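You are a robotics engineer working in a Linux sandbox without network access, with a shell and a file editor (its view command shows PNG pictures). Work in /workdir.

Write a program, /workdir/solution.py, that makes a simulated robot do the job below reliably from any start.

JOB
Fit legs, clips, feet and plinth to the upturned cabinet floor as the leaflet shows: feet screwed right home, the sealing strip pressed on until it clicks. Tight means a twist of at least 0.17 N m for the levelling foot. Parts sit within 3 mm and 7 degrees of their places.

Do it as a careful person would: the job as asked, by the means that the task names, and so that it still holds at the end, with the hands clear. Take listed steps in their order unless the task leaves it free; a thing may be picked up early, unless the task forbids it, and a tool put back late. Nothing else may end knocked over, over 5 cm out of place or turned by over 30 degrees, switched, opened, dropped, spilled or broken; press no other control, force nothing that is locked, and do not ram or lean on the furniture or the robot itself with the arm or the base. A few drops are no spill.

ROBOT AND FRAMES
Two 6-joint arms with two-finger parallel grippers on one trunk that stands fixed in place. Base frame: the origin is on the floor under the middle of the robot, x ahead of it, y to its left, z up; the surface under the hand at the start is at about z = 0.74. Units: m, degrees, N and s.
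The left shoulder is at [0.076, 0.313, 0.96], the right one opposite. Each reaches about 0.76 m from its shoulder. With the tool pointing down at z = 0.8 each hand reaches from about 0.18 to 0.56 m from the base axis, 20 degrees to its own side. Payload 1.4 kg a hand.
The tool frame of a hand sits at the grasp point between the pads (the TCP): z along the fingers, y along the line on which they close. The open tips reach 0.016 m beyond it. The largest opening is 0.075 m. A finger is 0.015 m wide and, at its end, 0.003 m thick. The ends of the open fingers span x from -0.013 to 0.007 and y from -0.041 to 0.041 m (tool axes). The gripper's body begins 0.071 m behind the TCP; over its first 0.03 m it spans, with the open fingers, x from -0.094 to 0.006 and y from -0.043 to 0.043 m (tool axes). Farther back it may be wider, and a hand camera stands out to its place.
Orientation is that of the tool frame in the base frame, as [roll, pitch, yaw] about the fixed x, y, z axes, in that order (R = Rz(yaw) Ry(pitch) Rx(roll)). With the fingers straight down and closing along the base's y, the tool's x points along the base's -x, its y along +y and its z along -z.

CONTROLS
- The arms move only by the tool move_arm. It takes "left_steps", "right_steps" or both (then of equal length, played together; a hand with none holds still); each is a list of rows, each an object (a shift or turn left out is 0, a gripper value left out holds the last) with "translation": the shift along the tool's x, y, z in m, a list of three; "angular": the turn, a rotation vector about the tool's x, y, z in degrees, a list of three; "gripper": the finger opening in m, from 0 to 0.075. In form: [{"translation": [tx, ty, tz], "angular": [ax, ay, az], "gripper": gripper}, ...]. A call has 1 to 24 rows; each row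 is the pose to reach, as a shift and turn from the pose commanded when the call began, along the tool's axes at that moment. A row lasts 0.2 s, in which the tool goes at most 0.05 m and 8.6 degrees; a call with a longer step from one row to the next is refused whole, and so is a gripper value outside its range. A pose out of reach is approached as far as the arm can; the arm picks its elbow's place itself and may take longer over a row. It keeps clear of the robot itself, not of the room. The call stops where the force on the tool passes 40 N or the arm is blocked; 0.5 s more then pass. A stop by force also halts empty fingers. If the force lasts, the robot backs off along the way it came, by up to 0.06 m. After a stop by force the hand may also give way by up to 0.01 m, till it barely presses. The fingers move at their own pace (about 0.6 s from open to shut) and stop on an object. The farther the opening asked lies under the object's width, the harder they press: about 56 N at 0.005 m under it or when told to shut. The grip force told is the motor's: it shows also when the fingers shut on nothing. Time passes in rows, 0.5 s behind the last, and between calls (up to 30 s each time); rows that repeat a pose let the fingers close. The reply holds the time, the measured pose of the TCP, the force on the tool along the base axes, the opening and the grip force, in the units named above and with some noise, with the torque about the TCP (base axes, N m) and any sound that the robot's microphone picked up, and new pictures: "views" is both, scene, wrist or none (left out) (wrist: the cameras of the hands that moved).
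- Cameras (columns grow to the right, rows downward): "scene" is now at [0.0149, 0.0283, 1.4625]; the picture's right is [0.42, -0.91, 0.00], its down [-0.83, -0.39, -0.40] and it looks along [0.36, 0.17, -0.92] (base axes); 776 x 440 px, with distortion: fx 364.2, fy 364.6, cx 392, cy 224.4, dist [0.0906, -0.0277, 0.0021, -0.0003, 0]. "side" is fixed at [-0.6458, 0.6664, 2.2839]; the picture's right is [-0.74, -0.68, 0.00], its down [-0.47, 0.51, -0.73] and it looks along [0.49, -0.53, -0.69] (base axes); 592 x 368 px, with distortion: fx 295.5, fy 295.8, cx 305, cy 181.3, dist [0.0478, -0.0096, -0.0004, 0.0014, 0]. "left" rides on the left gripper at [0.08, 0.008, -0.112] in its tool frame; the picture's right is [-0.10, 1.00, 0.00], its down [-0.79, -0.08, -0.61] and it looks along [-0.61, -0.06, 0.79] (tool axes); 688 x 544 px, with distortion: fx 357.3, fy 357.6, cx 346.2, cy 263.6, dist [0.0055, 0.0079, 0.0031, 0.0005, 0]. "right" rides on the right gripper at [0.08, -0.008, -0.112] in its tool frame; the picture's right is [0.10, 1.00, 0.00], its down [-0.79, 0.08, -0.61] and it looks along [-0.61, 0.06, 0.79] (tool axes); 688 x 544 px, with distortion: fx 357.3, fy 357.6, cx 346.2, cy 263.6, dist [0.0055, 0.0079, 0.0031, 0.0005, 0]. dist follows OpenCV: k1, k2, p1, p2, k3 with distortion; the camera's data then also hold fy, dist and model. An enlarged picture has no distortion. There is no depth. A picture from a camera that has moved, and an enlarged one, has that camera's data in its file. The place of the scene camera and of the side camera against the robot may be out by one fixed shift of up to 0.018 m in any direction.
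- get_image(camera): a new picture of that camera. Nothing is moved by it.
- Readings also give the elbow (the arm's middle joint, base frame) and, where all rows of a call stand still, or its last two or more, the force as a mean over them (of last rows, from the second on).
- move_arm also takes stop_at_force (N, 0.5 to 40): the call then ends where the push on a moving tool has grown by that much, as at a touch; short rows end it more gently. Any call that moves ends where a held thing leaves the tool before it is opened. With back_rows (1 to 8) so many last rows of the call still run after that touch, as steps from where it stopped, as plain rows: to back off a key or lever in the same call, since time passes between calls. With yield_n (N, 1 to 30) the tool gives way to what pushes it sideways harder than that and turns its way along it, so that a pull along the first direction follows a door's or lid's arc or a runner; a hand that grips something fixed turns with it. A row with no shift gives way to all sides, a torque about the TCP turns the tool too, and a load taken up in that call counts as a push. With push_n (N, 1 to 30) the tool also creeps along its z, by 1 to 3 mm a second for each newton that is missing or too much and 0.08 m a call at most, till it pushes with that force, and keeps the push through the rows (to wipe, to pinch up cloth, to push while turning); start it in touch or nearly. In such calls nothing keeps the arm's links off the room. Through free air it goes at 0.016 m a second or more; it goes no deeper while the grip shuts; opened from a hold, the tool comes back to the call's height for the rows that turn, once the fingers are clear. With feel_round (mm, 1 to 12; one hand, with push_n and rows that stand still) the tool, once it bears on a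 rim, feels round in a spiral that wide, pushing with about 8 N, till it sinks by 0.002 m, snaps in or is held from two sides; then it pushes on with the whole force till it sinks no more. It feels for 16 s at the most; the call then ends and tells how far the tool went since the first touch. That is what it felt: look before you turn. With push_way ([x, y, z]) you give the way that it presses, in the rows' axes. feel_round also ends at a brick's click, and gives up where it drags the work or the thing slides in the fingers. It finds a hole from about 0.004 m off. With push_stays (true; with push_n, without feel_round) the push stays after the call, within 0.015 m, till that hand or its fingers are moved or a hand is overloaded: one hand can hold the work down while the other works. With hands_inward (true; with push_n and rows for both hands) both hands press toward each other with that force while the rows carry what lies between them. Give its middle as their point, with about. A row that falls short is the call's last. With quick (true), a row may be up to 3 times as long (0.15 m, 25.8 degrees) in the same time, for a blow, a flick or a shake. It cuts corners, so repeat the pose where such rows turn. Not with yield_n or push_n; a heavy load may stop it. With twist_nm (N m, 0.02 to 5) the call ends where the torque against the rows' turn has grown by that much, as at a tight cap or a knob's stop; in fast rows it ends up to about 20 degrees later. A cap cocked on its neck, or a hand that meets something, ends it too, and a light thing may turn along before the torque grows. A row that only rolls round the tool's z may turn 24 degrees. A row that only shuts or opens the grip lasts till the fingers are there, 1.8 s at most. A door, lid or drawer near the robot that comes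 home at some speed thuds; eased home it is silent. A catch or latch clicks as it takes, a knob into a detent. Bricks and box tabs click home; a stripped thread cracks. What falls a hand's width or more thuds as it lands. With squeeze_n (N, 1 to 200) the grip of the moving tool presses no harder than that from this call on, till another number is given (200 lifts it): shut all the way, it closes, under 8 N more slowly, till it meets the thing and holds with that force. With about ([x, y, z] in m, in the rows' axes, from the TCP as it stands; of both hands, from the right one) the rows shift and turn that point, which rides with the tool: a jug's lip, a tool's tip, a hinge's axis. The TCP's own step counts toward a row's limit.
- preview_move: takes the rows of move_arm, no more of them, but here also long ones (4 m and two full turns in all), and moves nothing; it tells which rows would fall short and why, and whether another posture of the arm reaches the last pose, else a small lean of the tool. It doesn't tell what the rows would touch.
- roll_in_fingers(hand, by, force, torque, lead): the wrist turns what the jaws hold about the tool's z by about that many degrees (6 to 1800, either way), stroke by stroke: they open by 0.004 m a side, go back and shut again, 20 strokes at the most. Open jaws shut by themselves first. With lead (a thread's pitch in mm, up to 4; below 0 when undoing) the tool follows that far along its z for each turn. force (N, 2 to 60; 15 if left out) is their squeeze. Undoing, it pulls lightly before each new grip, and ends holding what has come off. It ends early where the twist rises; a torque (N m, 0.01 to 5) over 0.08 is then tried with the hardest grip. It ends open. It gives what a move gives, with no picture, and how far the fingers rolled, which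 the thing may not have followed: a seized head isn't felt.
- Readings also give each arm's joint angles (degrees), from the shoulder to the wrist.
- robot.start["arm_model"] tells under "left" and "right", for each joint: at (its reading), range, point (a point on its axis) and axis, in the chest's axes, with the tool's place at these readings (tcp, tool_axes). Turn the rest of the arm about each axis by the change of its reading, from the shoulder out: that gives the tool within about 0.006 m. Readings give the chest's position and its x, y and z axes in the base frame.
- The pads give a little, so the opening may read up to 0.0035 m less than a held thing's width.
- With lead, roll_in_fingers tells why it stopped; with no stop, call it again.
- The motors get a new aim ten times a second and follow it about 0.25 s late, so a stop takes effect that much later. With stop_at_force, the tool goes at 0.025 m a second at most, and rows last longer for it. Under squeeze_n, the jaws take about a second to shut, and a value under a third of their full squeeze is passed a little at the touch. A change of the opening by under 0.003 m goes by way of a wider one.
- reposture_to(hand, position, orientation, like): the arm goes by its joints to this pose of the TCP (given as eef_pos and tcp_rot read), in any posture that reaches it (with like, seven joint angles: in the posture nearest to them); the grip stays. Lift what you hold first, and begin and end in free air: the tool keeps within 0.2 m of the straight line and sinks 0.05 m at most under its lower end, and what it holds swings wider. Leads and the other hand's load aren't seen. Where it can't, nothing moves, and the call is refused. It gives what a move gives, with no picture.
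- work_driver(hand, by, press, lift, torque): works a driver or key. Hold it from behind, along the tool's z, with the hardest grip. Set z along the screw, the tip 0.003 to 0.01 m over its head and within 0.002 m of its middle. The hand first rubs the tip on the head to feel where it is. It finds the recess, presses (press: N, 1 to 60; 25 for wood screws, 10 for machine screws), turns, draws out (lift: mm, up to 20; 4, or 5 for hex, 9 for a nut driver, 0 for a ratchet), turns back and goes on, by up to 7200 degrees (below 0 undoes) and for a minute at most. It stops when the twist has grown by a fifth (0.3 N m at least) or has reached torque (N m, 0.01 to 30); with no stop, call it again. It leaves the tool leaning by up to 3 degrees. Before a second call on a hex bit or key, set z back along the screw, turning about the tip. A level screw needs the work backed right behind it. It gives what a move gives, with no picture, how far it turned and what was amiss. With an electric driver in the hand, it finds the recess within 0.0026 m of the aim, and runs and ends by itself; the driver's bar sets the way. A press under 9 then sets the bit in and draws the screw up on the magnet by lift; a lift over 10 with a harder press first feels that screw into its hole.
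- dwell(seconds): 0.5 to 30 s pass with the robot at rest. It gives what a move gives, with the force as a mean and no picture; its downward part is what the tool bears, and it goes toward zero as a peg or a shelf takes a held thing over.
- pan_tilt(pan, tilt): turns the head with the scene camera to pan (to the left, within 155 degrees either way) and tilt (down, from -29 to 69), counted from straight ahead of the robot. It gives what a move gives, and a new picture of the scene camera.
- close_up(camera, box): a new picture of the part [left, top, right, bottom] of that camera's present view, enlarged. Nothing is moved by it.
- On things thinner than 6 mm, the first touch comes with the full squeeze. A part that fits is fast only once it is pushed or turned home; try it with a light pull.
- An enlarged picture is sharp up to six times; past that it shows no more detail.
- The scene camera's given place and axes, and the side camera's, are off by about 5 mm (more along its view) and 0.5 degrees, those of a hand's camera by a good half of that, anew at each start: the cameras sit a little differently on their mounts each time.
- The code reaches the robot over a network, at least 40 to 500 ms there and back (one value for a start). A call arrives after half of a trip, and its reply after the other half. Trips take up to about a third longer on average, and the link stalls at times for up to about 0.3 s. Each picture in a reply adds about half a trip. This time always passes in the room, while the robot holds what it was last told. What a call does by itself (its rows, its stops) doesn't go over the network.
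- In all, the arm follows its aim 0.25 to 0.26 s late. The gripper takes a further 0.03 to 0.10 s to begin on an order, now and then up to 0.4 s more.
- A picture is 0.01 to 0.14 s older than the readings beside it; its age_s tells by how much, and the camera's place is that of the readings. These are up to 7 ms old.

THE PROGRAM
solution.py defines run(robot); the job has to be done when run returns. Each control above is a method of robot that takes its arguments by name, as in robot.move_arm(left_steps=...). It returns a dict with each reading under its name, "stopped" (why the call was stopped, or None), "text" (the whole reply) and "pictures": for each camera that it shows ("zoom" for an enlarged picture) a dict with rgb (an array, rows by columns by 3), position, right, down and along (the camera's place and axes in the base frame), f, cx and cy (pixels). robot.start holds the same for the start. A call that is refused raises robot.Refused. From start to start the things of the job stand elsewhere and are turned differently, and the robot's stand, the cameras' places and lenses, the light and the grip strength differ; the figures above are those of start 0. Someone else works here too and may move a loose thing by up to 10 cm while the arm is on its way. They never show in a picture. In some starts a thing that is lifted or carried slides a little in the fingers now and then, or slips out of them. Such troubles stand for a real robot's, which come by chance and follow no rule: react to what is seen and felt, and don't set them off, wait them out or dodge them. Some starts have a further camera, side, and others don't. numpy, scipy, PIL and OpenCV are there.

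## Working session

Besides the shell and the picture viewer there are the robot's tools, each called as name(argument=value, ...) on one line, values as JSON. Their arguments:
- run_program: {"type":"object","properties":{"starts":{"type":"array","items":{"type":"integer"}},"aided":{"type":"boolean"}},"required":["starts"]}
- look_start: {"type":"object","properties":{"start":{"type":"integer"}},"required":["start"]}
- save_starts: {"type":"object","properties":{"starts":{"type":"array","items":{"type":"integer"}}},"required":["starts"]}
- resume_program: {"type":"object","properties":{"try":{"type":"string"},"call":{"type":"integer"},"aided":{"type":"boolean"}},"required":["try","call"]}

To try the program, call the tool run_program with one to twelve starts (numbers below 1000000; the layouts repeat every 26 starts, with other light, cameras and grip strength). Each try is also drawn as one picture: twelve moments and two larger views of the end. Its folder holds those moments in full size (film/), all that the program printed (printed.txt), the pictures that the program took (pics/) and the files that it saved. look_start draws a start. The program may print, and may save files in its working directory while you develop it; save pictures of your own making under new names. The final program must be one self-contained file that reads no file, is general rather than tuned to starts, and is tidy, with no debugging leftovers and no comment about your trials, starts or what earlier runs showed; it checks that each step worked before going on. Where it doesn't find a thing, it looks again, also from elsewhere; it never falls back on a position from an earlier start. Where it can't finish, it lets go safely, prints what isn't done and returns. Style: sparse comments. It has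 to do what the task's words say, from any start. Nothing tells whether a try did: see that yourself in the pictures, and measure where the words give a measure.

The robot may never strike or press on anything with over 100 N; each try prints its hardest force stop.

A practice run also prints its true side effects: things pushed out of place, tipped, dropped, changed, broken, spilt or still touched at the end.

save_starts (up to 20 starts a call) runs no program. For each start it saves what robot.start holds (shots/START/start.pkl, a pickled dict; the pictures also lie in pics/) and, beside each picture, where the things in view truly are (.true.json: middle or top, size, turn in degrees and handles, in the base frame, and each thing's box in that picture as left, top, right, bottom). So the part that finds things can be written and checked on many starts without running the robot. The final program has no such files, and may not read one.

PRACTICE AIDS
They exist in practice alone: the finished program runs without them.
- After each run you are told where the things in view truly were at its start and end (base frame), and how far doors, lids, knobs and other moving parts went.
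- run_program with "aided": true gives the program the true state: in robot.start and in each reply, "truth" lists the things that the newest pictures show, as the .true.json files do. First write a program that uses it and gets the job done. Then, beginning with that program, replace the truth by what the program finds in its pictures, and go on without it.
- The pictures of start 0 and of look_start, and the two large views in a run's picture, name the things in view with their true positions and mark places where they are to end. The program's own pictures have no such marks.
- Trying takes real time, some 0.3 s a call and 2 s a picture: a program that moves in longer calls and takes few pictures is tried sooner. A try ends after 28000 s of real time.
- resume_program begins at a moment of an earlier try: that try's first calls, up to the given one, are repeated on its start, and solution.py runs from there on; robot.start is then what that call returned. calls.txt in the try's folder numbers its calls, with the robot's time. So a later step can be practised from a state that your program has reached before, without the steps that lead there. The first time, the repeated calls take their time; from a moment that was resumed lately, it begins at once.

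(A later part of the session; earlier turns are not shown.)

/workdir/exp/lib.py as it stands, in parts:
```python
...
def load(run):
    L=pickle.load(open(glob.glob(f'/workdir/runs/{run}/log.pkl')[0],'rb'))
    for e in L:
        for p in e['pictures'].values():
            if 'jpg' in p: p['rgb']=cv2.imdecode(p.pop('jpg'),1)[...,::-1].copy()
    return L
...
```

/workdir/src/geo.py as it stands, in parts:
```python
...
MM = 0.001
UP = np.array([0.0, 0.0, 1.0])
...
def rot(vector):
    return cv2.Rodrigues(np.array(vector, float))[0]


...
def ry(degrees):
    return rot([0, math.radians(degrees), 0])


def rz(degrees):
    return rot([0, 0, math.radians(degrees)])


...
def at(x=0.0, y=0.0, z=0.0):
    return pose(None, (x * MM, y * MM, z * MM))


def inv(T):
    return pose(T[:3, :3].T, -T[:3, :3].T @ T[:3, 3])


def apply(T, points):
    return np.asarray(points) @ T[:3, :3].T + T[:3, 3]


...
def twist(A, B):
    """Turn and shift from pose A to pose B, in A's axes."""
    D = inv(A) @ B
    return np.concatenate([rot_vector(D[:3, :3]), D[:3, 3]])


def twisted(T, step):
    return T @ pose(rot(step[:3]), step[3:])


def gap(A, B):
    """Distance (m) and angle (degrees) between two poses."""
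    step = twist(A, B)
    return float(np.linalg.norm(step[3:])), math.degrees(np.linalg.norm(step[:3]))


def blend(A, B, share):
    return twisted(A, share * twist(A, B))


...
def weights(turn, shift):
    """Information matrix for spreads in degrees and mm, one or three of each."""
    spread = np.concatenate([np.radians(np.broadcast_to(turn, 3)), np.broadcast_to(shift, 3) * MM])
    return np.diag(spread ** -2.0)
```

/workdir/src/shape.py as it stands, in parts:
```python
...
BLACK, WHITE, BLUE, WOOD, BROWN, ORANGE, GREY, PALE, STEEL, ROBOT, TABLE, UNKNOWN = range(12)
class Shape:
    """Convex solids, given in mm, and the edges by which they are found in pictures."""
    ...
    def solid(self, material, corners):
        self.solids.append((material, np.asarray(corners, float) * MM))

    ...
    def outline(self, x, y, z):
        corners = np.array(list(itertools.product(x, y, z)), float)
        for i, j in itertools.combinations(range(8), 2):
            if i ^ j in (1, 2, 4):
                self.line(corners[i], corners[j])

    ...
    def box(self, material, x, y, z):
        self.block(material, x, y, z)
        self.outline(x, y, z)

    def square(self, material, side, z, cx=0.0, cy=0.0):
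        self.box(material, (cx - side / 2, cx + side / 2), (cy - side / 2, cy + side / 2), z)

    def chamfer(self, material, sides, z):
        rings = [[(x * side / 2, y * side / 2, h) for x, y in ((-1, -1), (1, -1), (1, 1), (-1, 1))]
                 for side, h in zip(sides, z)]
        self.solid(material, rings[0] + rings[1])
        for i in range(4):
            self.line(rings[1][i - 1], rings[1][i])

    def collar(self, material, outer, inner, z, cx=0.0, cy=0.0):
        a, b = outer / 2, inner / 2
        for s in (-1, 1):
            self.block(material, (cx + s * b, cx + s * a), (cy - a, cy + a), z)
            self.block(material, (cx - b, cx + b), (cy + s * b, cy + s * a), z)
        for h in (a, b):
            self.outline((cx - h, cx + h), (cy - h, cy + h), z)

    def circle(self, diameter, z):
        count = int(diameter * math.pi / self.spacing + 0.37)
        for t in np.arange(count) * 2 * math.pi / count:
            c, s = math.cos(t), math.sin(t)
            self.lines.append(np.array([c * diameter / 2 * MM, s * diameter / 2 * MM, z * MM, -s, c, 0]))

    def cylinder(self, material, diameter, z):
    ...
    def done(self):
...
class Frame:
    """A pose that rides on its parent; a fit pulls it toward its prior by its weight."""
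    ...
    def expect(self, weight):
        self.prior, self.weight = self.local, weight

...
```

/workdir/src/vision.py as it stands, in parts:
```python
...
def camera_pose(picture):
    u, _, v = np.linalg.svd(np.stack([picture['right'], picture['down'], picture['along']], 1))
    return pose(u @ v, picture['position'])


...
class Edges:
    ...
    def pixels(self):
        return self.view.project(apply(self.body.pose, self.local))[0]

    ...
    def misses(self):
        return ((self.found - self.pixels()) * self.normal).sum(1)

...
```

View /workdir/start0/pics/000_scene.png

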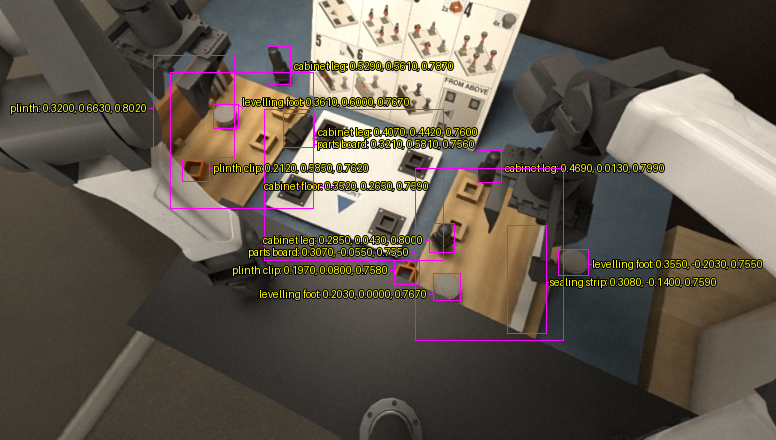

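```bash
cd /workdir && python3 exp/cal2.py 2>&1 | tail -10 | cut -c1-330; head -12 runs/006_start7/calls.txt; ls runs/006_start7/pics | head -8; cat runs/006_start7/pics/003_left.json; python3 - <<'E'
import pickle,numpy as np
L=pickle.load(open('/workdir/runs/006_start7/log.pkl','rb'))
print(L[2]['text']); print([ (t['name'],t['size']) for t in L[0]['truth']])
for s in (0,5,9,20): 
    d=pickle.load(open(f'/workdir/shots/{s}/start.pkl','rb')); print(d['chest position'],d['head pan, tilt'],d['left_eef_pos'],d['right_eef_pos'])
E
```

```text
== ['flex', 'back']
7 l cost 417 tcp [0.93 0.64 0.69] flex[-0.   -0.15  0.41  0.4  -0.66  0.03] back[-0.16 -0.03  0.01 -0.09 -0.07 -0.08] off[ 0.1   2.4  -4.21  3.94 -1.43  1.88] mp[-0.05 -3.72  4.11]
7 r cost 189 tcp [0.8  0.99 0.93] flex[-0.    0.08  1.22 -0.75  0.29  0.16] back[-0.04 -0.07 -0.05 -0.05 -0.04 -0.08] off[ 0.36 -0.7  -4.97 -1.27  1.04  0.67] mp[ 0.26  0.81 -5.55]
5 l cost 119 tcp [0.46 0.61 0.26] flex[ 0.   -0.04  0.38  0.68 -0.18  0.1 ] back[-0.12 -0.05  0.02 -0.02 -0.05 -0.05] off[-0.42  1.15 -2.99  1.77 -1.48  0.96] mp[-0.49 -0.58  4.49]
5 r cost 84 tcp [0.4  0.87 0.71] flex[-0.    0.04  0.16 -0.1   0.32  0.01] back[-0.04 -0.11 -0.04 -0.03 -0.15 -0.05] off[ 0.87 -0.15 -0.56 -0.51  2.44 -2.47] mp[-1.93  2.91  0.9 ]
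== ['flex', 'back', 'base', 'tilt', 'len']
7 l cost 64 tcp [0.42 0.29 0.26] flex[0.   0.04 0.11 0.88 0.37 0.06] back[-0.11 -0.05  0.   -0.03 -0.09 -0.08] base[16.34 -0.75 -3.62] tilt[-0.11 -0.27] len[-0.27  0.17 -0.18  0.73 -0.04] off[-0.88 -0.39 -0.38  3.43 -1.45  1.38] mp[ 0.71 -0.34 -0.04]
7 r cost 58 tcp [0.65 0.52 0.29] flex[0.   0.03 0.04 0.26 0.38 0.09] back[ 0.   -0.07 -0.    0.   -0.03 -0.08] base[-6.28 -2.06 -2.14] tilt[-0.48 -1.11] len[ 0.55  0.65  0.75 -0.03 -1.45] off[-0.03  0.48 -0.22 -0.85  0.07  1.32] mp[-0.52  0.2  -4.46]
5 l cost 67 tcp [0.37 0.47 0.17] flex[0.   0.01 0.07 0.79 0.42 0.1 ] back[-0.11 -0.06 -0.01 -0.04 -0.06 -0.05] base[ 5.31 -0.21 -2.23] tilt[-0.09 -0.25] len[ 0.12  0.02  0.72 -1.11  0.86] off[-0.75  0.18 -0.48  1.55 -1.5   0.94] mp[-0.66 -0.3   3.99]
5 r cost 53 tcp [0.28 0.75 0.41] flex[ 0.    0.02 -0.14  0.17  0.15 -0.02] back[-0.06 -0.08 -0.   -0.01 -0.15 -0.04] base[-7.57 -5.97 -1.36] tilt[-0.42 -0.92] len[ 7.45  0.86  0.02  0.16 -5.88] off[ 1.    0.2   0.84 -0.42  1.49 -1.86] mp[-2.71  3.17  2.35]
1 1.6 s move_arm
2 5.5 s move_arm
3 6.3 s close_up
4 11.7 s move_arm
5 14.0 s move_arm
6 14.8 s close_up
7 19.5 s move_arm
8 20.3 s close_up
9 25.6 s move_arm
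10 27.7 s move_arm
11 28.6 s close_up
12 32.2 s move_arm
000_left.json
000_left.png
000_right.json
000_right.png
000_scene.json
000_scene.png
000_side.json
000_side.png
t: 5.5
left_eef_pos: [0.4331, 0.4178, 0.9034]
left_tcp_rot: [-179.9, 3.7, 101.6]
left_ft_force: [-2.1, 0.1, -0.8]
left_mean force: [-1.46, 0.01, 0.07]
left_moment: [-0.02, 0.01, 0.0]
left_width: 0.0749
left_grasp_force: 0.1
left_joint angles: [-12.6, 27.6, 0.0, 87.1, 65.5, 86.3, -91.0]
left_elbow: [0.199, 0.331, 1.1941]
right_eef_pos: [0.2985, -0.3608, 1.0001]
right_tcp_rot: [180.0, 0.2, 169.6]
right_ft_force: [0.4, -0.7, -0.4]
right_mean force: [0.44, 0.01, 0.05]
right_moment: [0.01, 0.0, -0.04]
right_width: 0.0749
right_grasp_force: 0.0
right_joint angles: [-13.7, 3.8, 0.0, 96.0, 80.0, 90.0, -3.3]
right_elbow: [0.0969, -0.3091, 1.2231]
left joints allow a turn about the tool's z of: [20.0, -220.0]
chest position: [-0.0001, 0.0001, 0.9599]
chest axes: [[1.0, 0.0, 0.0], [0.0, 1.0, 0.0], [0.0, 0.0, 1.0]]
head pan, tilt: [21.9, 66.7]
[('cabinet floor', [0.3, 0.27, 0.038]), ('cabinet leg', [0.036, 0.036, 0.094]), ('plinth clip', [0.04, 0.051, 0.02]), ('cabinet leg', [0.036, 0.036, 0.094]), ('plinth clip', [0.04, 0.051, 0.02]), ('cabinet leg', [0.036, 0.036, 0.094]), ('cabinet leg', [0.036, 0.036, 0.094]), ('plinth', [0.3, 0.028, 0.1]), ('levelling foot', [0.05, 0.05, 0.031]), ('levelling foot', [0.05, 0.05, 0.031]), ('levelling foot', [0.05, 0.05, 0.031]), ('levelling foot', [0.05, 0.05, 0.031]), ('sealing strip', [0.3, 0.023, 0.014]), ('parts board', [0.25, 0.33, 0.032]), ('parts board', [0.25, 0.33, 0.031])]
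[-0.0002, -0.0001, 0.9601] [24.9, 66.7] [0.2412, 0.4828, 1.0006] [0.2666, -0.0588, 0.9616]
[-0.0, -0.0, 0.9601] [20.9, 62.0] [0.2568, 0.4624, 0.9601] [0.2595, -0.087, 1.0074]
[-0.0, 0.0001, 0.9601] [15.5, 61.3] [0.2514, 0.4674, 1.0191] [0.3215, -0.094, 0.9627]
[0.0001, 0.0, 0.9601] [21.1, 64.2] [0.3498, 0.1853, 0.9612] [0.3203, -0.0983, 0.9615]cat: runs/006_start7/pics/003_left.json: No such file or directory
```

```bash
cd /workdir && cat > src/parts.py <<'E'


# ---------------------------------------------------------------- the things (sizes in mm)

TABLE_Z = 0.74
SOCKETS = [(x, y) for y in (-80, 80) for x in (-105, 105)]
LEG_SEAT, CLIP_SEAT, FOOT_SEAT, LEG_TOP = 20.5, 20.3, 81.5, 94.0
PLINTH_SEAT, STRIP_SEAT = at(0, -114.2, 18), at(0, -8, 89)


def floor_shape():
    s = Shape(6)
    s.box(WHITE, (-150, 150), (-134.7, 135), (0, 18))
    s.block(BLUE, (-150, 150), (-135, -134.7), (0, 17.95))
    arrow = [(-22, -55), (22, -55), (0, -95)]
    s.solid(BLUE, [(x, y, z) for x, y in arrow for z in (17, 18.2)])
    for i in range(3):
        s.line((*arrow[i - 1], 18.2), (*arrow[i], 18.2))
    for x, y in SOCKETS:
        s.square(BLACK, 62, (18, 21), x, y)
        s.collar(BLACK, 35.5, 23, (21, 37.5), x, y)
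    return s.done()


def board_shape(side):
    s = Shape(6)
    s.box(WOOD, (-125, 125), (-165, 165), (0, 12))
    for y in (20, 115):
        s.collar(WOOD, 44, 24, (12, 31), 85 * side, y)
    if side > 0:
        for x, y in itertools.product((-105.5, -78.5), (-67, 53)):
            s.box(WOOD, (x, x + 8), (y, y + 14), (12, 32))
    return s.done()


def leg_shape():
    s = Shape(3)
    s.chamfer(BLACK, (22.1, 18), (3, 0))
    s.square(BLACK, 22.1, (3, 17))
    s.square(BLACK, 36, (17, CLIP_SEAT))
    s.square(BLACK, 30, (CLIP_SEAT, 43.5))
    s.chamfer(BLACK, (30, 26), (43.5, 46.6))
    s.cylinder(BLACK, 27.8, (46.6, FOOT_SEAT))
    s.cylinder(BLACK, 21.7, (FOOT_SEAT, LEG_TOP))
    return s.done()


def clip_shape():
    s = Shape(2.5)
    s.collar(ORANGE, 40, 31.7, (0, 20))
    s.box(ORANGE, (-3, 3), (-27.2, -20), (1.8, 18.4))
    s.box(ORANGE, (-9.1, 9.1), (-31.3, -27.2), (1.8, 18.4))
    return s.done()


def foot_shape():
    s = Shape(3)
    s.cylinder(GREY, 36.1, (0, 18.7))
    s.cylinder(GREY, 49, (18.7, 29))
    s.cylinder(GREY, 41.7, (29, 31))
    return s.done()


def plinth_shape():
    s = Shape(5)
    s.box(BROWN, (-150, 150), (-16, 0), (0, 100))
    for x in (-105, 105):
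        s.box(STEEL, (x - 24, x + 24), (0, 2), (13.5, 60.3))
        for k in (-1, 1):
            s.box(STEEL, (x + k * 10.5, x + k * 14.6), (2, 7.8), (13.5, 60.3))
            s.box(STEEL, (x + k * 4.45, x + k * 14.6), (7.8, 11.7), (13.5, 60.3))
    return s.done()


def strip_shape():
    s = Shape(6)
    s.block(PALE, (-150, 150), (-11.3, 11.3), (11, 14))
    for k in (-1, 1):
        s.block(PALE, (-150, 150), (k * 8.8, k * 11.3), (0, 11))
    s.outline((-150, 150), (-11.3, 11.3), (0, 14))
    s.outline((-150, 150), (-8.8, 8.8), (0, 11))
    return s.done()


FINGER = [(14.7, -5.9, 6.0, 2.9), (-15, -27.6, 8.0, 6.6), (-55, -52.5, 12, 18.7), (-69, -65, 6, 28)]


def finger_shape(side):
    s = Shape(4)
    cuts = [[(a, 0, z), (b, 0, z), (b, side * thick, z), (0.7 * a + 0.3 * b, side * thick, z)]
            for z, a, b, thick in FINGER]
    for near, far in zip(cuts, cuts[1:]):
        s.solid(ROBOT, near + far)
    for near, far in zip(cuts, cuts[1:3]):
        for i in range(3):
            s.line(near[i], far[i])
    s.line(cuts[0][0], cuts[0][1])
    return s.done()


def block_shape(material, *blocks):
    s = Shape()
    for block in blocks:
        s.block(material, *block)
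    return s.done()


FLOOR, LEG, CLIP, FOOT, PLINTH, STRIP = (floor_shape(), leg_shape(), clip_shape(), foot_shape(),
                                         plinth_shape(), strip_shape())
HAND = block_shape(ROBOT, ((-94, 8), (-62, 62), (-110, -67)), ((-76, -12), (-32, 32), (-200, -110)))
E
cat > src/arm.py <<'E'


# ---------------------------------------------------------------- the arms

SIDE = {'left': -1.0, 'right': 1.0}
LOW = np.radians([-140, -88, 14, -88, -88, -118])
HIGH = np.radians([140, 118, 175, 88, 88, 118])
UPPER, FORE, BEND, WRIST = 0.264, 0.25224, math.radians(13.76), 0.074
TOOL = np.array([0.0439, 0.0, 0.166])
OPEN = 0.075

# What an arm's readings may be out by: the lean and place of its base, each joint's zero, its give
# under weight and its play, the camera's seat, and a remainder that changes as the arm moves.
LEAN, PLACE, ZERO, GIVE, PLAY, SEAT, REST = (slice(*s) for s in (
    (0, 2), (2, 5), (5, 11), (11, 17), (17, 23), (23, 29), (29, 35)))
ERRORS, DOUBT = np.zeros(35), np.zeros(35)
ERRORS[GIVE], ERRORS[PLAY] = np.radians([0, 0.03, 0.05, 0.5, 0.4, 0.1]), math.radians(-0.06)
DOUBT[LEAN], DOUBT[PLACE], DOUBT[ZERO] = math.radians(0.8), 0.012, np.radians([1.2, 1, 1, 2.2, 2, 2])
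DOUBT[GIVE], DOUBT[PLAY] = np.radians([0.01, 0.04, 0.08, 0.35, 0.3, 0.2]), math.radians(0.05)
DOUBT[SEAT], DOUBT[REST] = np.diag(weights(0.3, (1.6, 1.6, 3.2))) ** -0.5, np.diag(weights(0.12, 0.5)) ** -0.5


def root(hand):
    return np.array([0.06, -0.3 * SIDE[hand], 0.96])


def chain(hand, g):
    """The tool's pose, and the axis and a point of each joint, for one or many sets of joint angles."""
    turn, lift, elbow, wrist, yaw, roll = np.moveaxis(np.asarray(g)[..., None], -2, 0)
    out = np.concatenate([np.cos(turn), np.sin(turn), 0 * turn], -1)
    across = np.concatenate([-np.sin(turn), np.cos(turn), 0 * turn], -1)
    links = [np.sin(t) * out + np.cos(t) * UP for t in (lift, lift + elbow - BEND, lift + elbow + wrist)]
    points = [root(hand) + 0 * out]
    for link in (0.02 * out, UPPER * links[0], FORE * links[1], WRIST * links[2], 0 * out):
        points.append(points[-1] + link)
    x = np.cross(across, links[2])
    y, z = np.cos(yaw) * across + np.sin(yaw) * links[2], np.cos(yaw) * links[2] - np.sin(yaw) * across
    T = np.zeros(out.shape[:-1] + (4, 4))
    T[..., :3, :3] = np.stack([np.cos(roll) * x + np.sin(roll) * y, np.cos(roll) * y - np.sin(roll) * x, z], -1)
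    T[..., :3, 3], T[..., 3, 3] = points[5] + T[..., :3, :3] @ TOOL, 1
    return T, np.stack([UP + 0 * out, across, across, across, x, z], -2), np.stack(points, -2)


def inverse(hand, T):
    """Joint angles for one or many tool poses, and how many degrees they keep from their limits."""
    R = T[..., :3, :3]
    w = T[..., :3, 3] - R @ TOOL - root(hand)
    turn = np.arctan2(w[..., 1], w[..., 0])
    c, s = np.cos(turn)[..., None], np.sin(turn)[..., None]
    out, across = R[..., 0, :] * c + R[..., 1, :] * s, R[..., 1, :] * c - R[..., 0, :] * s
    pitch = np.arctan2(out[..., 2], R[..., 2, 2]) % (2 * math.pi)
    pitch = np.where(pitch > 5.3, pitch - 2 * math.pi, pitch)
    r, h = np.hypot(w[..., 0], w[..., 1]) - 0.02 - WRIST * np.sin(pitch), w[..., 2] - WRIST * np.cos(pitch)
    cosine = (r * r + h * h - UPPER ** 2 - FORE ** 2) / (2 * UPPER * FORE)
    bend = np.arccos(np.clip(cosine, -1, 1))
    lift = np.arctan2(r, h) - np.arctan2(FORE * np.sin(bend), UPPER + FORE * np.cos(bend))
    g = np.stack([turn, lift, bend + BEND, pitch - lift - bend - BEND,
                  -np.arcsin(np.clip(across[..., 2], -1, 1)), np.arctan2(across[..., 0], across[..., 1])], -1)
    room = np.degrees(np.minimum(g - LOW, HIGH - g))
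    room[..., 2] = np.minimum(room[..., 2], 200 * (1 - cosine) - 4)
    return g, room.min(-1)


def jacobian(axes, points, p):
    """Turn and shift at point p for each joint, in the base's axes."""
    return np.concatenate([axes, np.cross(axes, p - points)], 1).T


def weight_torques(hand, g):
    T, axes, points = chain(hand, g)
    masses = [(1.3, points[1:3].mean(0)), (1.0, points[2:4].mean(0)), (0.5, points[3:5].mean(0)),
              (0.9, points[5] + T[:3, :3] @ [0.005, 0, 0.05])]
    return sum(-9.8 * mass * jacobian(axes, points, p)[5] * (np.arange(6) <= i + 1 + (i == 3))
               for i, (mass, p) in enumerate(masses))


def read_pose(reply, hand):
    turn = Rotation.from_euler('xyz', reply[hand + '_tcp_rot'], degrees=True)
    return pose(turn.as_matrix(), reply[hand + '_eef_pos'])


class Arm:
    """One arm. Poses are true ones: its pictures teach it what its readings are out by."""

    def __init__(self, robot, hand):
        self.robot, self.hand = robot, hand
        self.errors, self.spread = ERRORS.copy(), np.diag(DOUBT ** 2)
        self.mount = inv(read_pose(robot.start, hand)) @ camera_pose(robot.start['pictures'][hand])
        self.camera = Frame(np.eye(4))
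        self.tool = Frame(inv(self.mount), self.camera, HAND)
        self.fingers = [Frame(np.eye(4), self.tool, finger_shape(side)) for side in (-1, 1)]
        self.bodies = [self.tool] + self.fingers
        self.way, self.slack = np.zeros(6), np.radians([0.05, 0.25, 0.2, 0.45, 0.45, 0.6])
        self.g = self.sent = self.seen_at = inverse(hand, read_pose(robot.start, hand))[0]
        self.read(robot.start)

    def read(self, reply):
        g = inverse(self.hand, read_pose(reply, self.hand))[0]
        lag, moved = self.sent - g, g - self.g
        self.way = np.where(abs(moved) > 0.003, np.sign(np.where(abs(lag) > 0.002, lag, moved)), self.way)
        self.g, self.reply = g, reply
        self.width, self.grip_force = reply[self.hand + '_width'], reply[self.hand + '_grasp_force']
        self.force, self.moment = (np.array(reply[self.hand + key]) for key in ('_ft_force', '_moment'))
        self.place_hand()

    def place_hand(self):
        mount = twisted(self.mount, self.errors[SEAT])
        self.camera.local, self.tool.local = self.truly(self.g, self.way) @ mount, inv(mount)
        for side, finger in zip((-1, 1), self.fingers):
            finger.local = at(0, side * self.width / 2 / MM)

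    @property
    def pose(self):
        return self.tool.pose

    @property
    def base(self):
        return pose(rot([*self.errors[LEAN], 0]), root(self.hand) + self.errors[PLACE]) @ pose(None, -root(self.hand))

    def excess(self, g, way):
        return self.errors[ZERO] + self.errors[GIVE] * weight_torques(self.hand, g) + self.errors[PLAY] * way

    def truly(self, g, way=0):
        return twisted(self.base @ chain(self.hand, g + self.excess(g, way))[0], self.errors[REST])

    def roughly(self, T):
        """Joint readings for many true poses, and their room, leaving out the small errors."""
        g, room = inverse(self.hand, inv(self.base) @ T)
        g = g - self.errors[ZERO]
        return g, np.minimum(room, np.degrees(np.minimum(g - LOW, HIGH - g).min(-1)))

    def solve(self, T, way=0):
        true = inverse(self.hand, inv(self.base) @ T @ inv(twisted(np.eye(4), self.errors[REST])))[0]
        return true - self.excess(true - self.errors[ZERO], way)

    def sensitivity(self):
        """How the camera's pose, in its own axes, goes with the errors."""
        C = inv(self.base) @ self.camera.pose
        _, axes, points = chain(self.hand, self.g + self.excess(self.g, self.way))
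        own = np.kron(np.eye(2), C[:3, :3].T)
        joints = own @ jacobian(axes, points, C[:3, 3])
        T = inv(self.base) @ self.pose
        return np.hstack([own @ jacobian(np.eye(3)[:2], root(self.hand), C[:3, 3]), own[:, 3:], joints,
                          joints * weight_torques(self.hand, self.g), joints * self.way, np.eye(6),
                          own @ jacobian(T[:3, :3].T, T[:3, 3], C[:3, 3]), own[:, 3:] @ T[:3, :3]])

    def expect_camera(self):
        kept = math.exp(-0.03 - np.linalg.norm(self.g - self.seen_at) / 0.5)
        self.errors[REST] *= kept
        self.spread[REST] *= kept
        self.spread[:, REST] *= kept
        self.spread[REST, REST] += np.diag((1 - kept ** 2) * DOUBT[REST] ** 2)
        self.seen_at = self.g
        self.place_hand()
        J = self.sensitivity()
        self.camera.expect(np.linalg.inv(J @ self.spread @ J.T))

    def learn(self):
        """Takes the camera's fitted pose into the errors."""
        fitted, J, before = self.camera.local, self.sensitivity(), self.camera.weight
        gain = self.spread @ J.T @ before
        news = np.linalg.inv(self.camera.spread) - before
        news = news @ np.linalg.inv(np.eye(6) + np.linalg.inv(weights(0.06, 0.2)) @ news)
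        self.spread = self.spread - gain @ (np.linalg.inv(before) - np.linalg.inv(before + news)) @ gain.T
        self.spread = (self.spread + self.spread.T) / 2
        for _ in range(3):
            self.place_hand()
            self.errors = self.errors + gain @ twist(self.camera.local, fitted)
        self.place_hand()

    def send(self, aims, grips=None, pace=1.0, **options):
        """Moves through the joint aims, at a share of the full pace. Returns why it was stopped, if it was."""
        rows, last = [], self.sent
        for aim, grip in zip(aims, grips or [None] * len(aims)):
            count = 1
            while True:
                steps = last + np.arange(count + 1)[:, None] / count * (aim - last)
                poses = chain(self.hand, steps)[0]
                load = max(max(d / 0.047, a / 8.2) for d, a in map(gap, poses, poses[1:])) / pace
                if load <= 1:
                    break
                count = max(count + 1, int(count * load))
            rows += [(g, T, grip) for g, T in zip(steps[1:], poses[1:])]
            last = aim
        while rows:
            start = chain(self.hand, self.sent)[0]
            steps = []
            for g, T, grip in rows[:24]:
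                step = twist(start, T)
                if np.linalg.norm(step[:3]) > 2.6:
                    break
                steps.append({'translation': step[3:].tolist(), 'angular': np.degrees(step[:3]).tolist()})
                if grip is not None:
                    steps[-1]['gripper'] = float(np.clip(grip, 0, OPEN))
                self.sent = g
            rows = rows[len(steps):]
            asked = {key: value for key, value in options.items() if key != 'views' or not rows}
            self.read(self.robot.move_arm(**{self.hand + '_steps': steps}, **asked))
            if self.reply['stopped']:
                self.sent = self.g
                return self.reply['stopped']
        return None

    def aims(self, poses):
        """Joint aims that bring the tool to each pose in turn, led by what the joints' friction holds back."""
        aims, g, way = [], self.g, self.way
        for T in poses:
            step = self.solve(T, way) - g
            way = np.where(abs(step) > 0.0015, np.sign(step), way)
            g = self.solve(T, way)
            aims.append(g + way * self.slack)
        return aims

    def line(self, T, step=0.012, grip=None, **options):
        start = self.pose
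        distance, turn = gap(start, T)
        count = int(max(distance / step, turn / (step * 250))) + 1
        aims = self.aims([blend(start, T, (i + 1) / count) for i in range(count)])
        return self.send(aims + aims[-1:], [grip] * (count + 1), **options)
E
cat > exp/dev.py <<'E'

# ======== dev harness (not part of the final program)
import pickle, time, os, sys, traceback
np.set_printoptions(precision=2, suppress=True, linewidth=170)
class Logged:
    def __init__(s, robot):
        s._r = robot; s.Refused = robot.Refused; s.start = robot.start; s.n = 0; s.last = robot.start
        s.f = open('log.pkl', 'wb'); s._save('start', {}, robot.start)
    def _save(s, name, kw, r):
        e = dict(r) if isinstance(r, dict) else {'refused': str(r)}
        e['pictures'] = {c: {**{k: v for k, v in p.items() if k != 'rgb'}, 'jpg': cv2.imencode('.png', p['rgb'][..., ::-1], [cv2.IMWRITE_PNG_COMPRESSION, 1])[1]} for c, p in e.get('pictures', {}).items()}
        e['call'], e['kw'] = name, kw
        pickle.dump(e, s.f); s.f.flush()
    def __getattr__(s, name):
        fn = getattr(s._r, name)
        def call(**kw):
            s.n += 1
            try: r = fn(**kw)
            except s.Refused as err:
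                s._save(name, kw, err); raise
            s._save(name, kw, r); s.last = r
            return r
        return call
def truth_pose(t, shape):
    R = rz(t['yaw']); return pose(R, np.array(t['centre']) - R @ shape.middle)
def down(p, yaw=0, tilt=0):
    return pose(rz(yaw) @ ry(180 - tilt), p)
def draw(view, traced, scale=1, gamma=0.7):
    im = (255 * (view.rgb / 255.) ** gamma).astype(np.uint8)
    im = cv2.resize(im, None, fx=scale, fy=scale, interpolation=cv2.INTER_CUBIC)
    for e in traced:
        if e.view is not view: continue
        ok = (e.trust > 0.15) & (abs(e.misses()) < 1.3)
        for p, o, s in zip(e.pixels(), ok, e.strong):
            q = ((p + 0.5) * scale - 0.5) * 16
            cv2.circle(im, (int(q[0]), int(q[1])), 18, ((0, 255, 0) if s else (0, 200, 255)) if o else ((255, 0, 0) if s else (255, 0, 255)), -1, cv2.LINE_AA, 4)
    return im
def tw(A, B):
    t = twist(A, B); return np.r_[np.degrees(t[:3]), t[3:] * 1e3]
E
cat > exp/e4.py <<'E'
def run(robot):
    robot = Logged(robot)
    th = robot.start['truth']
    F = [t for t in th if t['name'] == 'cabinet floor'][0]
    floor = truth_pose(F, FLOOR)
    R = Arm(robot, 'right'); R.send([R.solve(down([0.3, -0.36, 1.0], -10))])
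    A = Arm(robot, 'left')
    A.send([A.solve(down([0.3, 0.3, 0.95], 0))], [0.0])
    rng = np.random.default_rng(0)
    out = []
    # positioning
    c = apply(floor, [0, 0, 0.11])
    for k in range(14):
        T = down(c + rng.uniform(-1, 1, 3) * [.04, .05, .02], rng.uniform(-30, 30), rng.uniform(0, 25))
        A.line(T, 0.03); print('big ', tw(T, A.pose), np.degrees(A.sent - A.g), A.way)
        if k < 8:
            T = twisted(T, rng.normal(size=6) * [.01, .01, .01, .002, .002, .002])
            A.line(T); print('small', tw(T, A.pose), np.degrees(A.sent - A.g), A.way)
            A.line(T); print('again', tw(T, A.pose), np.degrees(A.sent - A.g), A.way)
            if k < 2: A.read(robot.dwell(seconds=3)); print('dwell', tw(T, A.pose), np.degrees(A.sent - A.g))
    # stiffness
    for yaw, tilt, dx in ((0, 0, -0.03), (80, 0, -0.03), (0, 35, 0.08), (45, 30, 0.03)):
        c = apply(floor, [0, dx, 0.018])
        A.line(down(c + [0, 0, 0.09], yaw, tilt), 0.03)
        for dz in (0.02, 0.0, -0.01, -0.02, -0.035, -0.05):
            g = A.solve(down(c + [0, 0, 0.015 + dz], yaw, tilt))
            st = A.send([g, g, g, g], pace=0.3)
            print(yaw, tilt, dz, 'F', A.force, 'M', A.moment, 'lag', np.degrees(A.sent - A.g), 'p', A.pose[:3, 3] * 1e3, st)
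            out.append((A.sent, A.g, A.force, A.moment, A.reply.get('left_mean force'), st))
            if st: print(A.reply['text'][-400:]); break
        A.send([A.solve(down(c + [0, 0, 0.09], yaw, tilt))])
    pickle.dump(out, open('stiff.pkl', 'wb'))
E
cat > build.sh <<'E'
#!/bin/bash
cd /workdir; cat src/geo.py src/shape.py src/vision.py src/parts.py src/arm.py $(ls src/plan.py src/find.py src/job.py 2>/dev/null) "$@" > solution.py; python3 -c "import ast;ast.parse(open('solution.py').read())"; wc -l solution.py
E
chmod +x build.sh; ./build.sh exp/dev.py exp/e4.py; python3 - <<'E'
exec(open('/workdir/solution.py').read())
import pickle
class R: start=pickle.load(open('/workdir/shots/0/start.pkl','rb'))
A=Arm(R,'left'); print(A.pose, np.degrees(A.g)); print(tw(A.truly(A.solve(A.pose)),A.pose))
J=A.sensitivity(); C=A.camera.pose; e=A.errors.copy(); err=0
for i in range(35):
    A.errors=e.copy(); A.errors[i]+=1e-5; A.place_hand(); err=max(err,abs(twist(C,A.camera.pose)/1e-5-J[:,i]).max())
print(err)
E
```

```text
884 solution.py
[[-1.   -0.01 -0.01  0.24]
 [-0.01  1.    0.    0.48]
 [ 0.01  0.   -1.    1.  ]
 [ 0.    0.    0.    1.  ]] [38.88  3.82 96.05 79.9  -0.45 38.38]
[-0.   -0.   -0.   -0.01  0.01  0.  ]
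2.5983107913435388e-05
```

run_program(starts=[0,7,24], aided=true)

```text
start 0: the program ran to its end; ended at 86 s after 57 calls; force stops 4, the hardest at 59 N; side effects: none; picture: runs/007_start0/film.png
truly, at the start (base frame, m): cabinet floor middle [0.352, 0.265, 0.759], turned -88.0 degrees; cabinet leg middle [0.529, 0.561, 0.787], turned 120.0 degrees; plinth clip middle [0.212, 0.585, 0.762], turned -68.0 degrees; cabinet leg middle [0.469, 0.013, 0.799], turned -153.0 degrees; plinth clip middle [0.197, 0.08, 0.758], turned 91.0 degrees; cabinet leg middle [0.407, 0.442, 0.76], turned 108.0 degrees; cabinet leg middle [0.285, 0.043, 0.8], turned 146.0 degrees; plinth middle [0.32, 0.663, 0.802], turned -179.0 degrees; levelling foot middle [0.324, 0.725, 0.755], turned 2.0 degrees; levelling foot middle [0.355, -0.203, 0.755], turned 159.0 degrees; levelling foot middle [0.361, 0.6, 0.767], turned -4.0 degrees; levelling foot middle [0.203, 0.0, 0.767], turned 112.0 degrees; sealing strip middle [0.308, -0.14, 0.759], turned 1.0 degrees; parts board middle [0.307, -0.055, 0.755], turned -89.0 degrees; parts board middle [0.321, 0.581, 0.756], turned -89.0 degrees
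truly, at the end (base frame, m): cabinet floor middle [0.352, 0.265, 0.759], turned -88.0 degrees; cabinet leg middle [0.529, 0.561, 0.787], turned 120.0 degrees; plinth clip middle [0.212, 0.585, 0.762], turned -68.0 degrees; cabinet leg middle [0.469, 0.013, 0.799], turned -153.0 degrees; plinth clip middle [0.197, 0.08, 0.758], turned 91.0 degrees; cabinet leg middle [0.407, 0.442, 0.76], turned 108.0 degrees; cabinet leg middle [0.285, 0.043, 0.8], turned 146.0 degrees; plinth middle [0.32, 0.663, 0.802], turned -179.0 degrees; levelling foot middle [0.324, 0.725, 0.755], turned 2.0 degrees; levelling foot middle [0.355, -0.203, 0.755], turned 159.0 degrees; levelling foot middle [0.361, 0.6, 0.767], turned -4.0 degrees; levelling foot middle [0.203, 0.0, 0.767], turned 112.0 degrees; sealing strip middle [0.308, -0.14, 0.759], turned 1.0 degrees; leaflet middle [0.619, 0.274, 0.873], turned -88.0 degrees; parts board middle [0.321, 0.581, 0.756], turned -89.0 degrees; parts board middle [0.307, -0.055, 0.755], turned -89.0 degrees
8.52] stopped in row 2 (left hand): the force on the tool passed its limit at 59 N (the readings are from after the stop); the commanded pose is now the measured one
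ts allow a turn about the tool's z of: [210.0, -30.0]
chest position: [-0.0005, -0.0002, 0.9601]
chest axes: [[1.0, 0.0, 0.0004], [0.0, 1.0, 0.0001], [-0.0004, -0.0001, 1.0]]
head pan, tilt: [24.9, 66.7]
stops so far: 2, the hardest at 59 N
stopped in row 2 (left hand): the force on the tool passed its limit at 59 N (the readings are from after the stop); the commanded pose is now the measured one
0 35 0.02 F [-0.3  0.1  0.9] M [-0.01  0.   -0.02] lag [ 0.42 -1.05  0.91 -1.95  0.58 -0.07] p [427.88 266.97 787.53] None
0 35 0.0 F [-0.2 -0.3  0.3] M [-0.01  0.03 -0.01] lag [ 0.12 -0.97  0.82 -1.91  0.43 -0.15] p [427.56 268.56 767.41] None
0 35 -0.01 F [-0.5 -0.7  4.4] M [-0.03  0.01  0.04] lag [0. 0. 0. 0. 0. 0.] p [431.14 268.01 766.29] stopped in row 3 (left hand): the force on the tool passed its limit at 40 N (the readings are from after the stop); the commanded pose is now the measured one
t joints allow a turn about the tool's z of: [130.0, -110.0]
chest position: [-0.0003, -0.0001, 0.9601]
chest axes: [[1.0, 0.0, 0.0001], [0.0, 1.0, 0.0], [-0.0001, 0.0, 1.0]]
head pan, tilt: [24.9, 66.7]
stops so far: 3, the hardest at 59 N
stopped in row 3 (left hand): the force on the tool passed its limit at 40 N (the readings are from after the stop); the commanded pose is now the measured one
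45 30 0.02 F [-0.7 -0.7  0.7] M [0. 0. 0.] lag [ 0.33  0.01  0.57 -2.01  0.04  0.23] p [378.24 264.48 794.47] None
45 30 0.0 F [ 0.6 -0.3 -0.1] M [ 0.02  0.03 -0.03] lag [ 0.14 -0.09  0.43 -1.7   0.12  0.22] p [378.46 265.77 773.53] None
45 30 -0.01 F [-7.7 -2.8 27. ] M [-0.05  0.11  0.06] lag [ 0.18  0.94  0.7  -3.26  0.43 -0.07] p [377.64 267.11 768.93] None
45 30 -0.02 F [-4.7 -0.6 15.7] M [-0.03  0.01 -0.04] lag [0. 0. 0. 0. 0. 0.] p [377.88 267.18 769.53] stopped in row 3 (left hand): the force on the tool passed its limit at 58 N (the readings are from after the stop); the commanded pose is now the measured one
ts allow a turn about the tool's z of: [180.0, -60.0]
chest position: [-0.0004, -0.0003, 0.9601]
chest axes: [[1.0, 0.0, 0.0003], [0.0, 1.0, 0.0002], [-0.0003, -0.0002, 1.0]]
head pan, tilt: [24.9, 66.7]
stops so far: 4, the hardest at 59 N
stopped in row 3 (left hand): the force on the tool passed its limit at 58 N (the readings are from after the stop); the commanded pose is now the measured one

start 7: the program ran to its end; ended at 115 s after 57 calls; force stops 4, the hardest at 57 N; side effects: none; picture: runs/007_start7/film.png
truly, at the start (base frame, m): cabinet floor middle [0.346, 0.151, 0.759], turned -88.0 degrees; cabinet leg middle [0.433, 0.431, 0.768], turned 12.0 degrees; plinth clip middle [0.211, 0.364, 0.762], turned 131.0 degrees; cabinet leg middle [0.447, -0.127, 0.799], turned 162.0 degrees; plinth clip middle [0.28, -0.195, 0.762], turned -40.0 degrees; cabinet leg middle [0.283, 0.347, 0.799], turned 97.0 degrees; cabinet leg middle [0.308, -0.064, 0.799], turned 1.0 degrees; plinth middle [0.325, 0.552, 0.802], turned 180.0 degrees; levelling foot middle [0.563, 0.422, 0.755], turned 133.0 degrees; levelling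 foot middle [0.521, -0.121, 0.755], turned -76.0 degrees; levelling foot middle [0.316, 0.457, 0.767], turned -94.0 degrees; levelling foot middle [0.389, -0.311, 0.761], turned 75.0 degrees; sealing strip middle [0.343, -0.255, 0.759], turned 2.0 degrees; parts board middle [0.325, 0.47, 0.756], turned -90.0 degrees; parts board middle [0.34, -0.17, 0.755], turned -88.0 degrees
truly, at the end (base frame, m): cabinet floor middle [0.346, 0.151, 0.759], turned -88.0 degrees; cabinet leg middle [0.433, 0.431, 0.768], turned 12.0 degrees; plinth clip middle [0.211, 0.364, 0.762], turned 131.0 degrees; cabinet leg middle [0.447, -0.127, 0.799], turned 162.0 degrees; plinth clip middle [0.28, -0.195, 0.762], turned -40.0 degrees; cabinet leg middle [0.283, 0.347, 0.799], turned 97.0 degrees; cabinet leg middle [0.308, -0.064, 0.799], turned 1.0 degrees; plinth middle [0.325, 0.552, 0.802], turned 180.0 degrees; levelling foot middle [0.563, 0.422, 0.755], turned 133.0 degrees; levelling foot middle [0.521, -0.121, 0.755], turned -76.0 degrees; levelling foot middle [0.316, 0.457, 0.767], turned -94.0 degrees; levelling foot middle [0.389, -0.311, 0.761], turned 75.0 degrees; sealing strip middle [0.343, -0.255, 0.759], turned 2.0 degrees; leaflet middle [0.629, 0.16, 0.873], turned -90.0 degrees; parts board middle [0.325, 0.47, 0.756], turned -90.0 degrees; parts board middle [0.34, -0.17, 0.755], turned -88.0 degrees
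 774.5 ] stopped in row 3 (left hand): the force on the tool passed its limit at 45 N (the readings are from after the stop); the commanded pose is now the measured one
eft joints allow a turn about the tool's z of: [230.0, -10.0]
chest position: [-0.0002, 0.0001, 0.9599]
chest axes: [[1.0, 0.0, 0.0002], [0.0, 1.0, 0.0], [-0.0002, 0.0, 1.0]]
head pan, tilt: [21.9, 66.7]
stops so far: 2, the hardest at 57 N
stopped in row 3 (left hand): the force on the tool passed its limit at 45 N (the readings are from after the stop); the commanded pose is now the measured one
0 35 0.02 F [-0.1  0.   0.6] M [0.01 0.01 0.  ] lag [ 0.25 -0.53 -0.38 -0.12  0.19 -0.05] p [420.39 154.93 787.22] None
0 35 0.0 F [-9.   2.1 25.6] M [-0.01  0.12 -0.02] lag [ 0.41  0.52 -0.45  0.46  1.3  -0.3 ] p [426.2  154.68 776.16] None
0 35 -0.01 F [-3.8  0.7 13.4] M [-0.02  0.09 -0.01] lag [0. 0. 0. 0. 0. 0.] p [435.14 152.41 778.08] stopped in row 3 (left hand): the force on the tool passed its limit at 40 N (the readings are from after the stop); the commanded pose is now the measured one
ints allow a turn about the tool's z of: [140.0, -100.0]
chest position: [-0.0004, -0.0, 0.9599]
chest axes: [[1.0, 0.0, 0.0003], [0.0, 1.0, 0.0001], [-0.0003, -0.0001, 1.0]]
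head pan, tilt: [21.9, 66.7]
stops so far: 3, the hardest at 57 N
stopped in row 3 (left hand): the force on the tool passed its limit at 40 N (the readings are from after the stop); the commanded pose is now the measured one
45 30 0.02 F [0.2 0.2 0.5] M [0.04 0.03 0.03] lag [-0.07 -0.01 -0.46 -0.7  -0.94 -0.08] p [369.14 153.88 790.74] None
45 30 0.0 F [-2.1 -1.4 10.3] M [-0.02  0.03 -0.01] lag [-0.02  0.54 -0.59 -2.1  -0.4   0.  ] p [365.56 157.66 773.55] None
45 30 -0.01 F [-5.4 -4.9 30. ] M [0.01 0.11 0.01] lag [ 0.31  1.16 -0.08 -3.95  0.43 -0.46] p [364.07 158.81 769.08] None
45 30 -0.02 F [-2.6 -3.6 19. ] M [-0.02  0.05 -0.06] lag [0. 0. 0. 0. 0. 0.] p [365.91 157.54 772.45] stopped in row 3 (left hand): the force on the tool passed its limit at 49 N (the readings are from after the stop); the commanded pose is now the measured one
ts allow a turn about the tool's z of: [200.0, -40.0]
chest position: [-0.0003, -0.0001, 0.9599]
chest axes: [[1.0, 0.0, 0.0003], [0.0, 1.0, 0.0002], [-0.0003, -0.0002, 1.0]]
head pan, tilt: [21.9, 66.7]
stops so far: 4, the hardest at 57 N
stopped in row 3 (left hand): the force on the tool passed its limit at 49 N (the readings are from after the stop); the commanded pose is now the measured one

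start 24: the program ran to its end; ended at 91 s after 57 calls; force stops 4, the hardest at 65 N; side effects: none; picture: runs/007_start24/film.png
truly, at the start (base frame, m): cabinet floor middle [0.345, 0.26, 0.759], turned -90.0 degrees; cabinet leg middle [0.398, 0.417, 0.772], turned 87.0 degrees; plinth clip middle [0.202, 0.581, 0.762], turned -17.0 degrees; cabinet leg middle [0.392, 0.067, 0.799], turned -60.0 degrees; plinth clip middle [0.185, 0.016, 0.762], turned 15.0 degrees; cabinet leg middle [0.25, 0.47, 0.768], turned -64.0 degrees; cabinet leg middle [0.285, 0.003, 0.799], turned 145.0 degrees; plinth middle [0.325, 0.652, 0.802], turned 180.0 degrees; levelling foot middle [0.52, 0.59, 0.755], turned 129.0 degrees; levelling foot middle [0.477, 0.016, 0.767], turned -165.0 degrees; levelling foot middle [0.325, 0.744, 0.755], turned -150.0 degrees; levelling foot middle [0.295, -0.213, 0.755], turned -70.0 degrees; sealing strip middle [0.261, -0.124, 0.759], turned -176.0 degrees; parts board middle [0.315, -0.054, 0.755], turned -90.0 degrees; parts board middle [0.325, 0.57, 0.756], turned -90.0 degrees
truly, at the end (base frame, m): cabinet floor middle [0.345, 0.26, 0.759], turned -90.0 degrees; cabinet leg middle [0.398, 0.418, 0.772], turned 87.0 degrees; plinth clip middle [0.202, 0.581, 0.762], turned -17.0 degrees; cabinet leg middle [0.392, 0.067, 0.799], turned -60.0 degrees; plinth clip middle [0.185, 0.016, 0.762], turned 15.0 degrees; cabinet leg middle [0.25, 0.47, 0.768], turned -64.0 degrees; cabinet leg middle [0.285, 0.003, 0.799], turned 145.0 degrees; plinth middle [0.325, 0.652, 0.802], turned 180.0 degrees; levelling foot middle [0.52, 0.59, 0.755], turned 129.0 degrees; levelling foot middle [0.477, 0.016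, 0.767], turned -165.0 degrees; levelling foot middle [0.325, 0.744, 0.755], turned -150.0 degrees; levelling foot middle [0.295, -0.213, 0.755], turned -70.0 degrees; sealing strip middle [0.261, -0.124, 0.759], turned -176.0 degrees; leaflet middle [0.613, 0.305, 0.873], turned -92.0 degrees; parts board middle [0.325, 0.57, 0.756], turned -90.0 degrees; parts board middle [0.315, -0.054, 0.755], turned -90.0 degrees
5] stopped in row 2 (left hand): the force on the tool passed its limit at 55 N (the readings are from after the stop); the commanded pose is now the measured one
ints allow a turn about the tool's z of: [210.0, -30.0]
chest position: [-0.0002, -0.0001, 0.96]
chest axes: [[1.0, 0.0, 0.0003], [0.0, 1.0, 0.0001], [-0.0003, -0.0001, 1.0]]
head pan, tilt: [28.5, 67.9]
stops so far: 2, the hardest at 55 N
stopped in row 2 (left hand): the force on the tool passed its limit at 55 N (the readings are from after the stop); the commanded pose is now the measured one
0 35 0.02 F [-0.3  0.1  1.6] M [0.04 0.01 0.01] lag [ 0.14  0.91 -0.95  0.19  0.38 -0.35] p [421.44 260.65 795.  ] None
0 35 0.0 F [-0.9  0.3  0.8] M [-0.02  0.05  0.03] lag [ 0.18  0.64 -0.42 -0.06  0.34 -0.4 ] p [423.17 260.11 775.27] None
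0 35 -0.01 F [-2.8 -0.5  4.8] M [0.02 0.02 0.  ] lag [0. 0. 0. 0. 0. 0.] p [428.74 259.39 775.82] stopped in row 3 (left hand): the force on the tool passed its limit at 40 N (the readings are from after the stop); the commanded pose is now the measured one
 joints allow a turn about the tool's z of: [130.0, -110.0]
chest position: [-0.0001, 0.0, 0.96]
chest axes: [[1.0, 0.0, 0.0001], [0.0, 1.0, 0.0001], [-0.0001, -0.0001, 1.0]]
head pan, tilt: [28.5, 67.9]
stops so far: 3, the hardest at 55 N
stopped in row 3 (left hand): the force on the tool passed its limit at 40 N (the readings are from after the stop); the commanded pose is now the measured one
45 30 0.02 F [ 0.9 -1.5 -0.5] M [-0.01  0.    0.01] lag [-0.21  0.04 -0.4  -0.25 -0.01  0.21] p [371.02 262.25 791.77] None
45 30 0.0 F [-3.3  0.1 12.8] M [-0.04  0.06  0.03] lag [ 0.02  0.62 -0.33 -1.64  0.1   0.03] p [367.62 262.18 774.19] None
45 30 -0.01 F [-9.  -5.5 35.5] M [-0.06  0.16  0.04] lag [ 0.23  1.6  -0.07 -3.45  0.86 -0.65] p [366.27 263.61 769.83] None
45 30 -0.02 F [-4.  -2.6 17.3] M [-0.03  0.03 -0.02] lag [0. 0. 0. 0. 0. 0.] p [368.14 262.72 773.9 ] stopped in row 2 (left hand): the force on the tool passed its limit at 65 N (the readings are from after the stop); the commanded pose is now the measured one
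ts allow a turn about the tool's z of: [180.0, -60.0]
chest position: [-0.0002, -0.0001, 0.9601]
chest axes: [[1.0, 0.0, 0.0003], [0.0, 1.0, 0.0002], [-0.0003, -0.0002, 1.0]]
head pan, tilt: [28.5, 67.9]
stops so far: 4, the hardest at 65 N
stopped in row 2 (left hand): the force on the tool passed its limit at 65 N (the readings are from after the stop); the commanded pose is now the measured one
```

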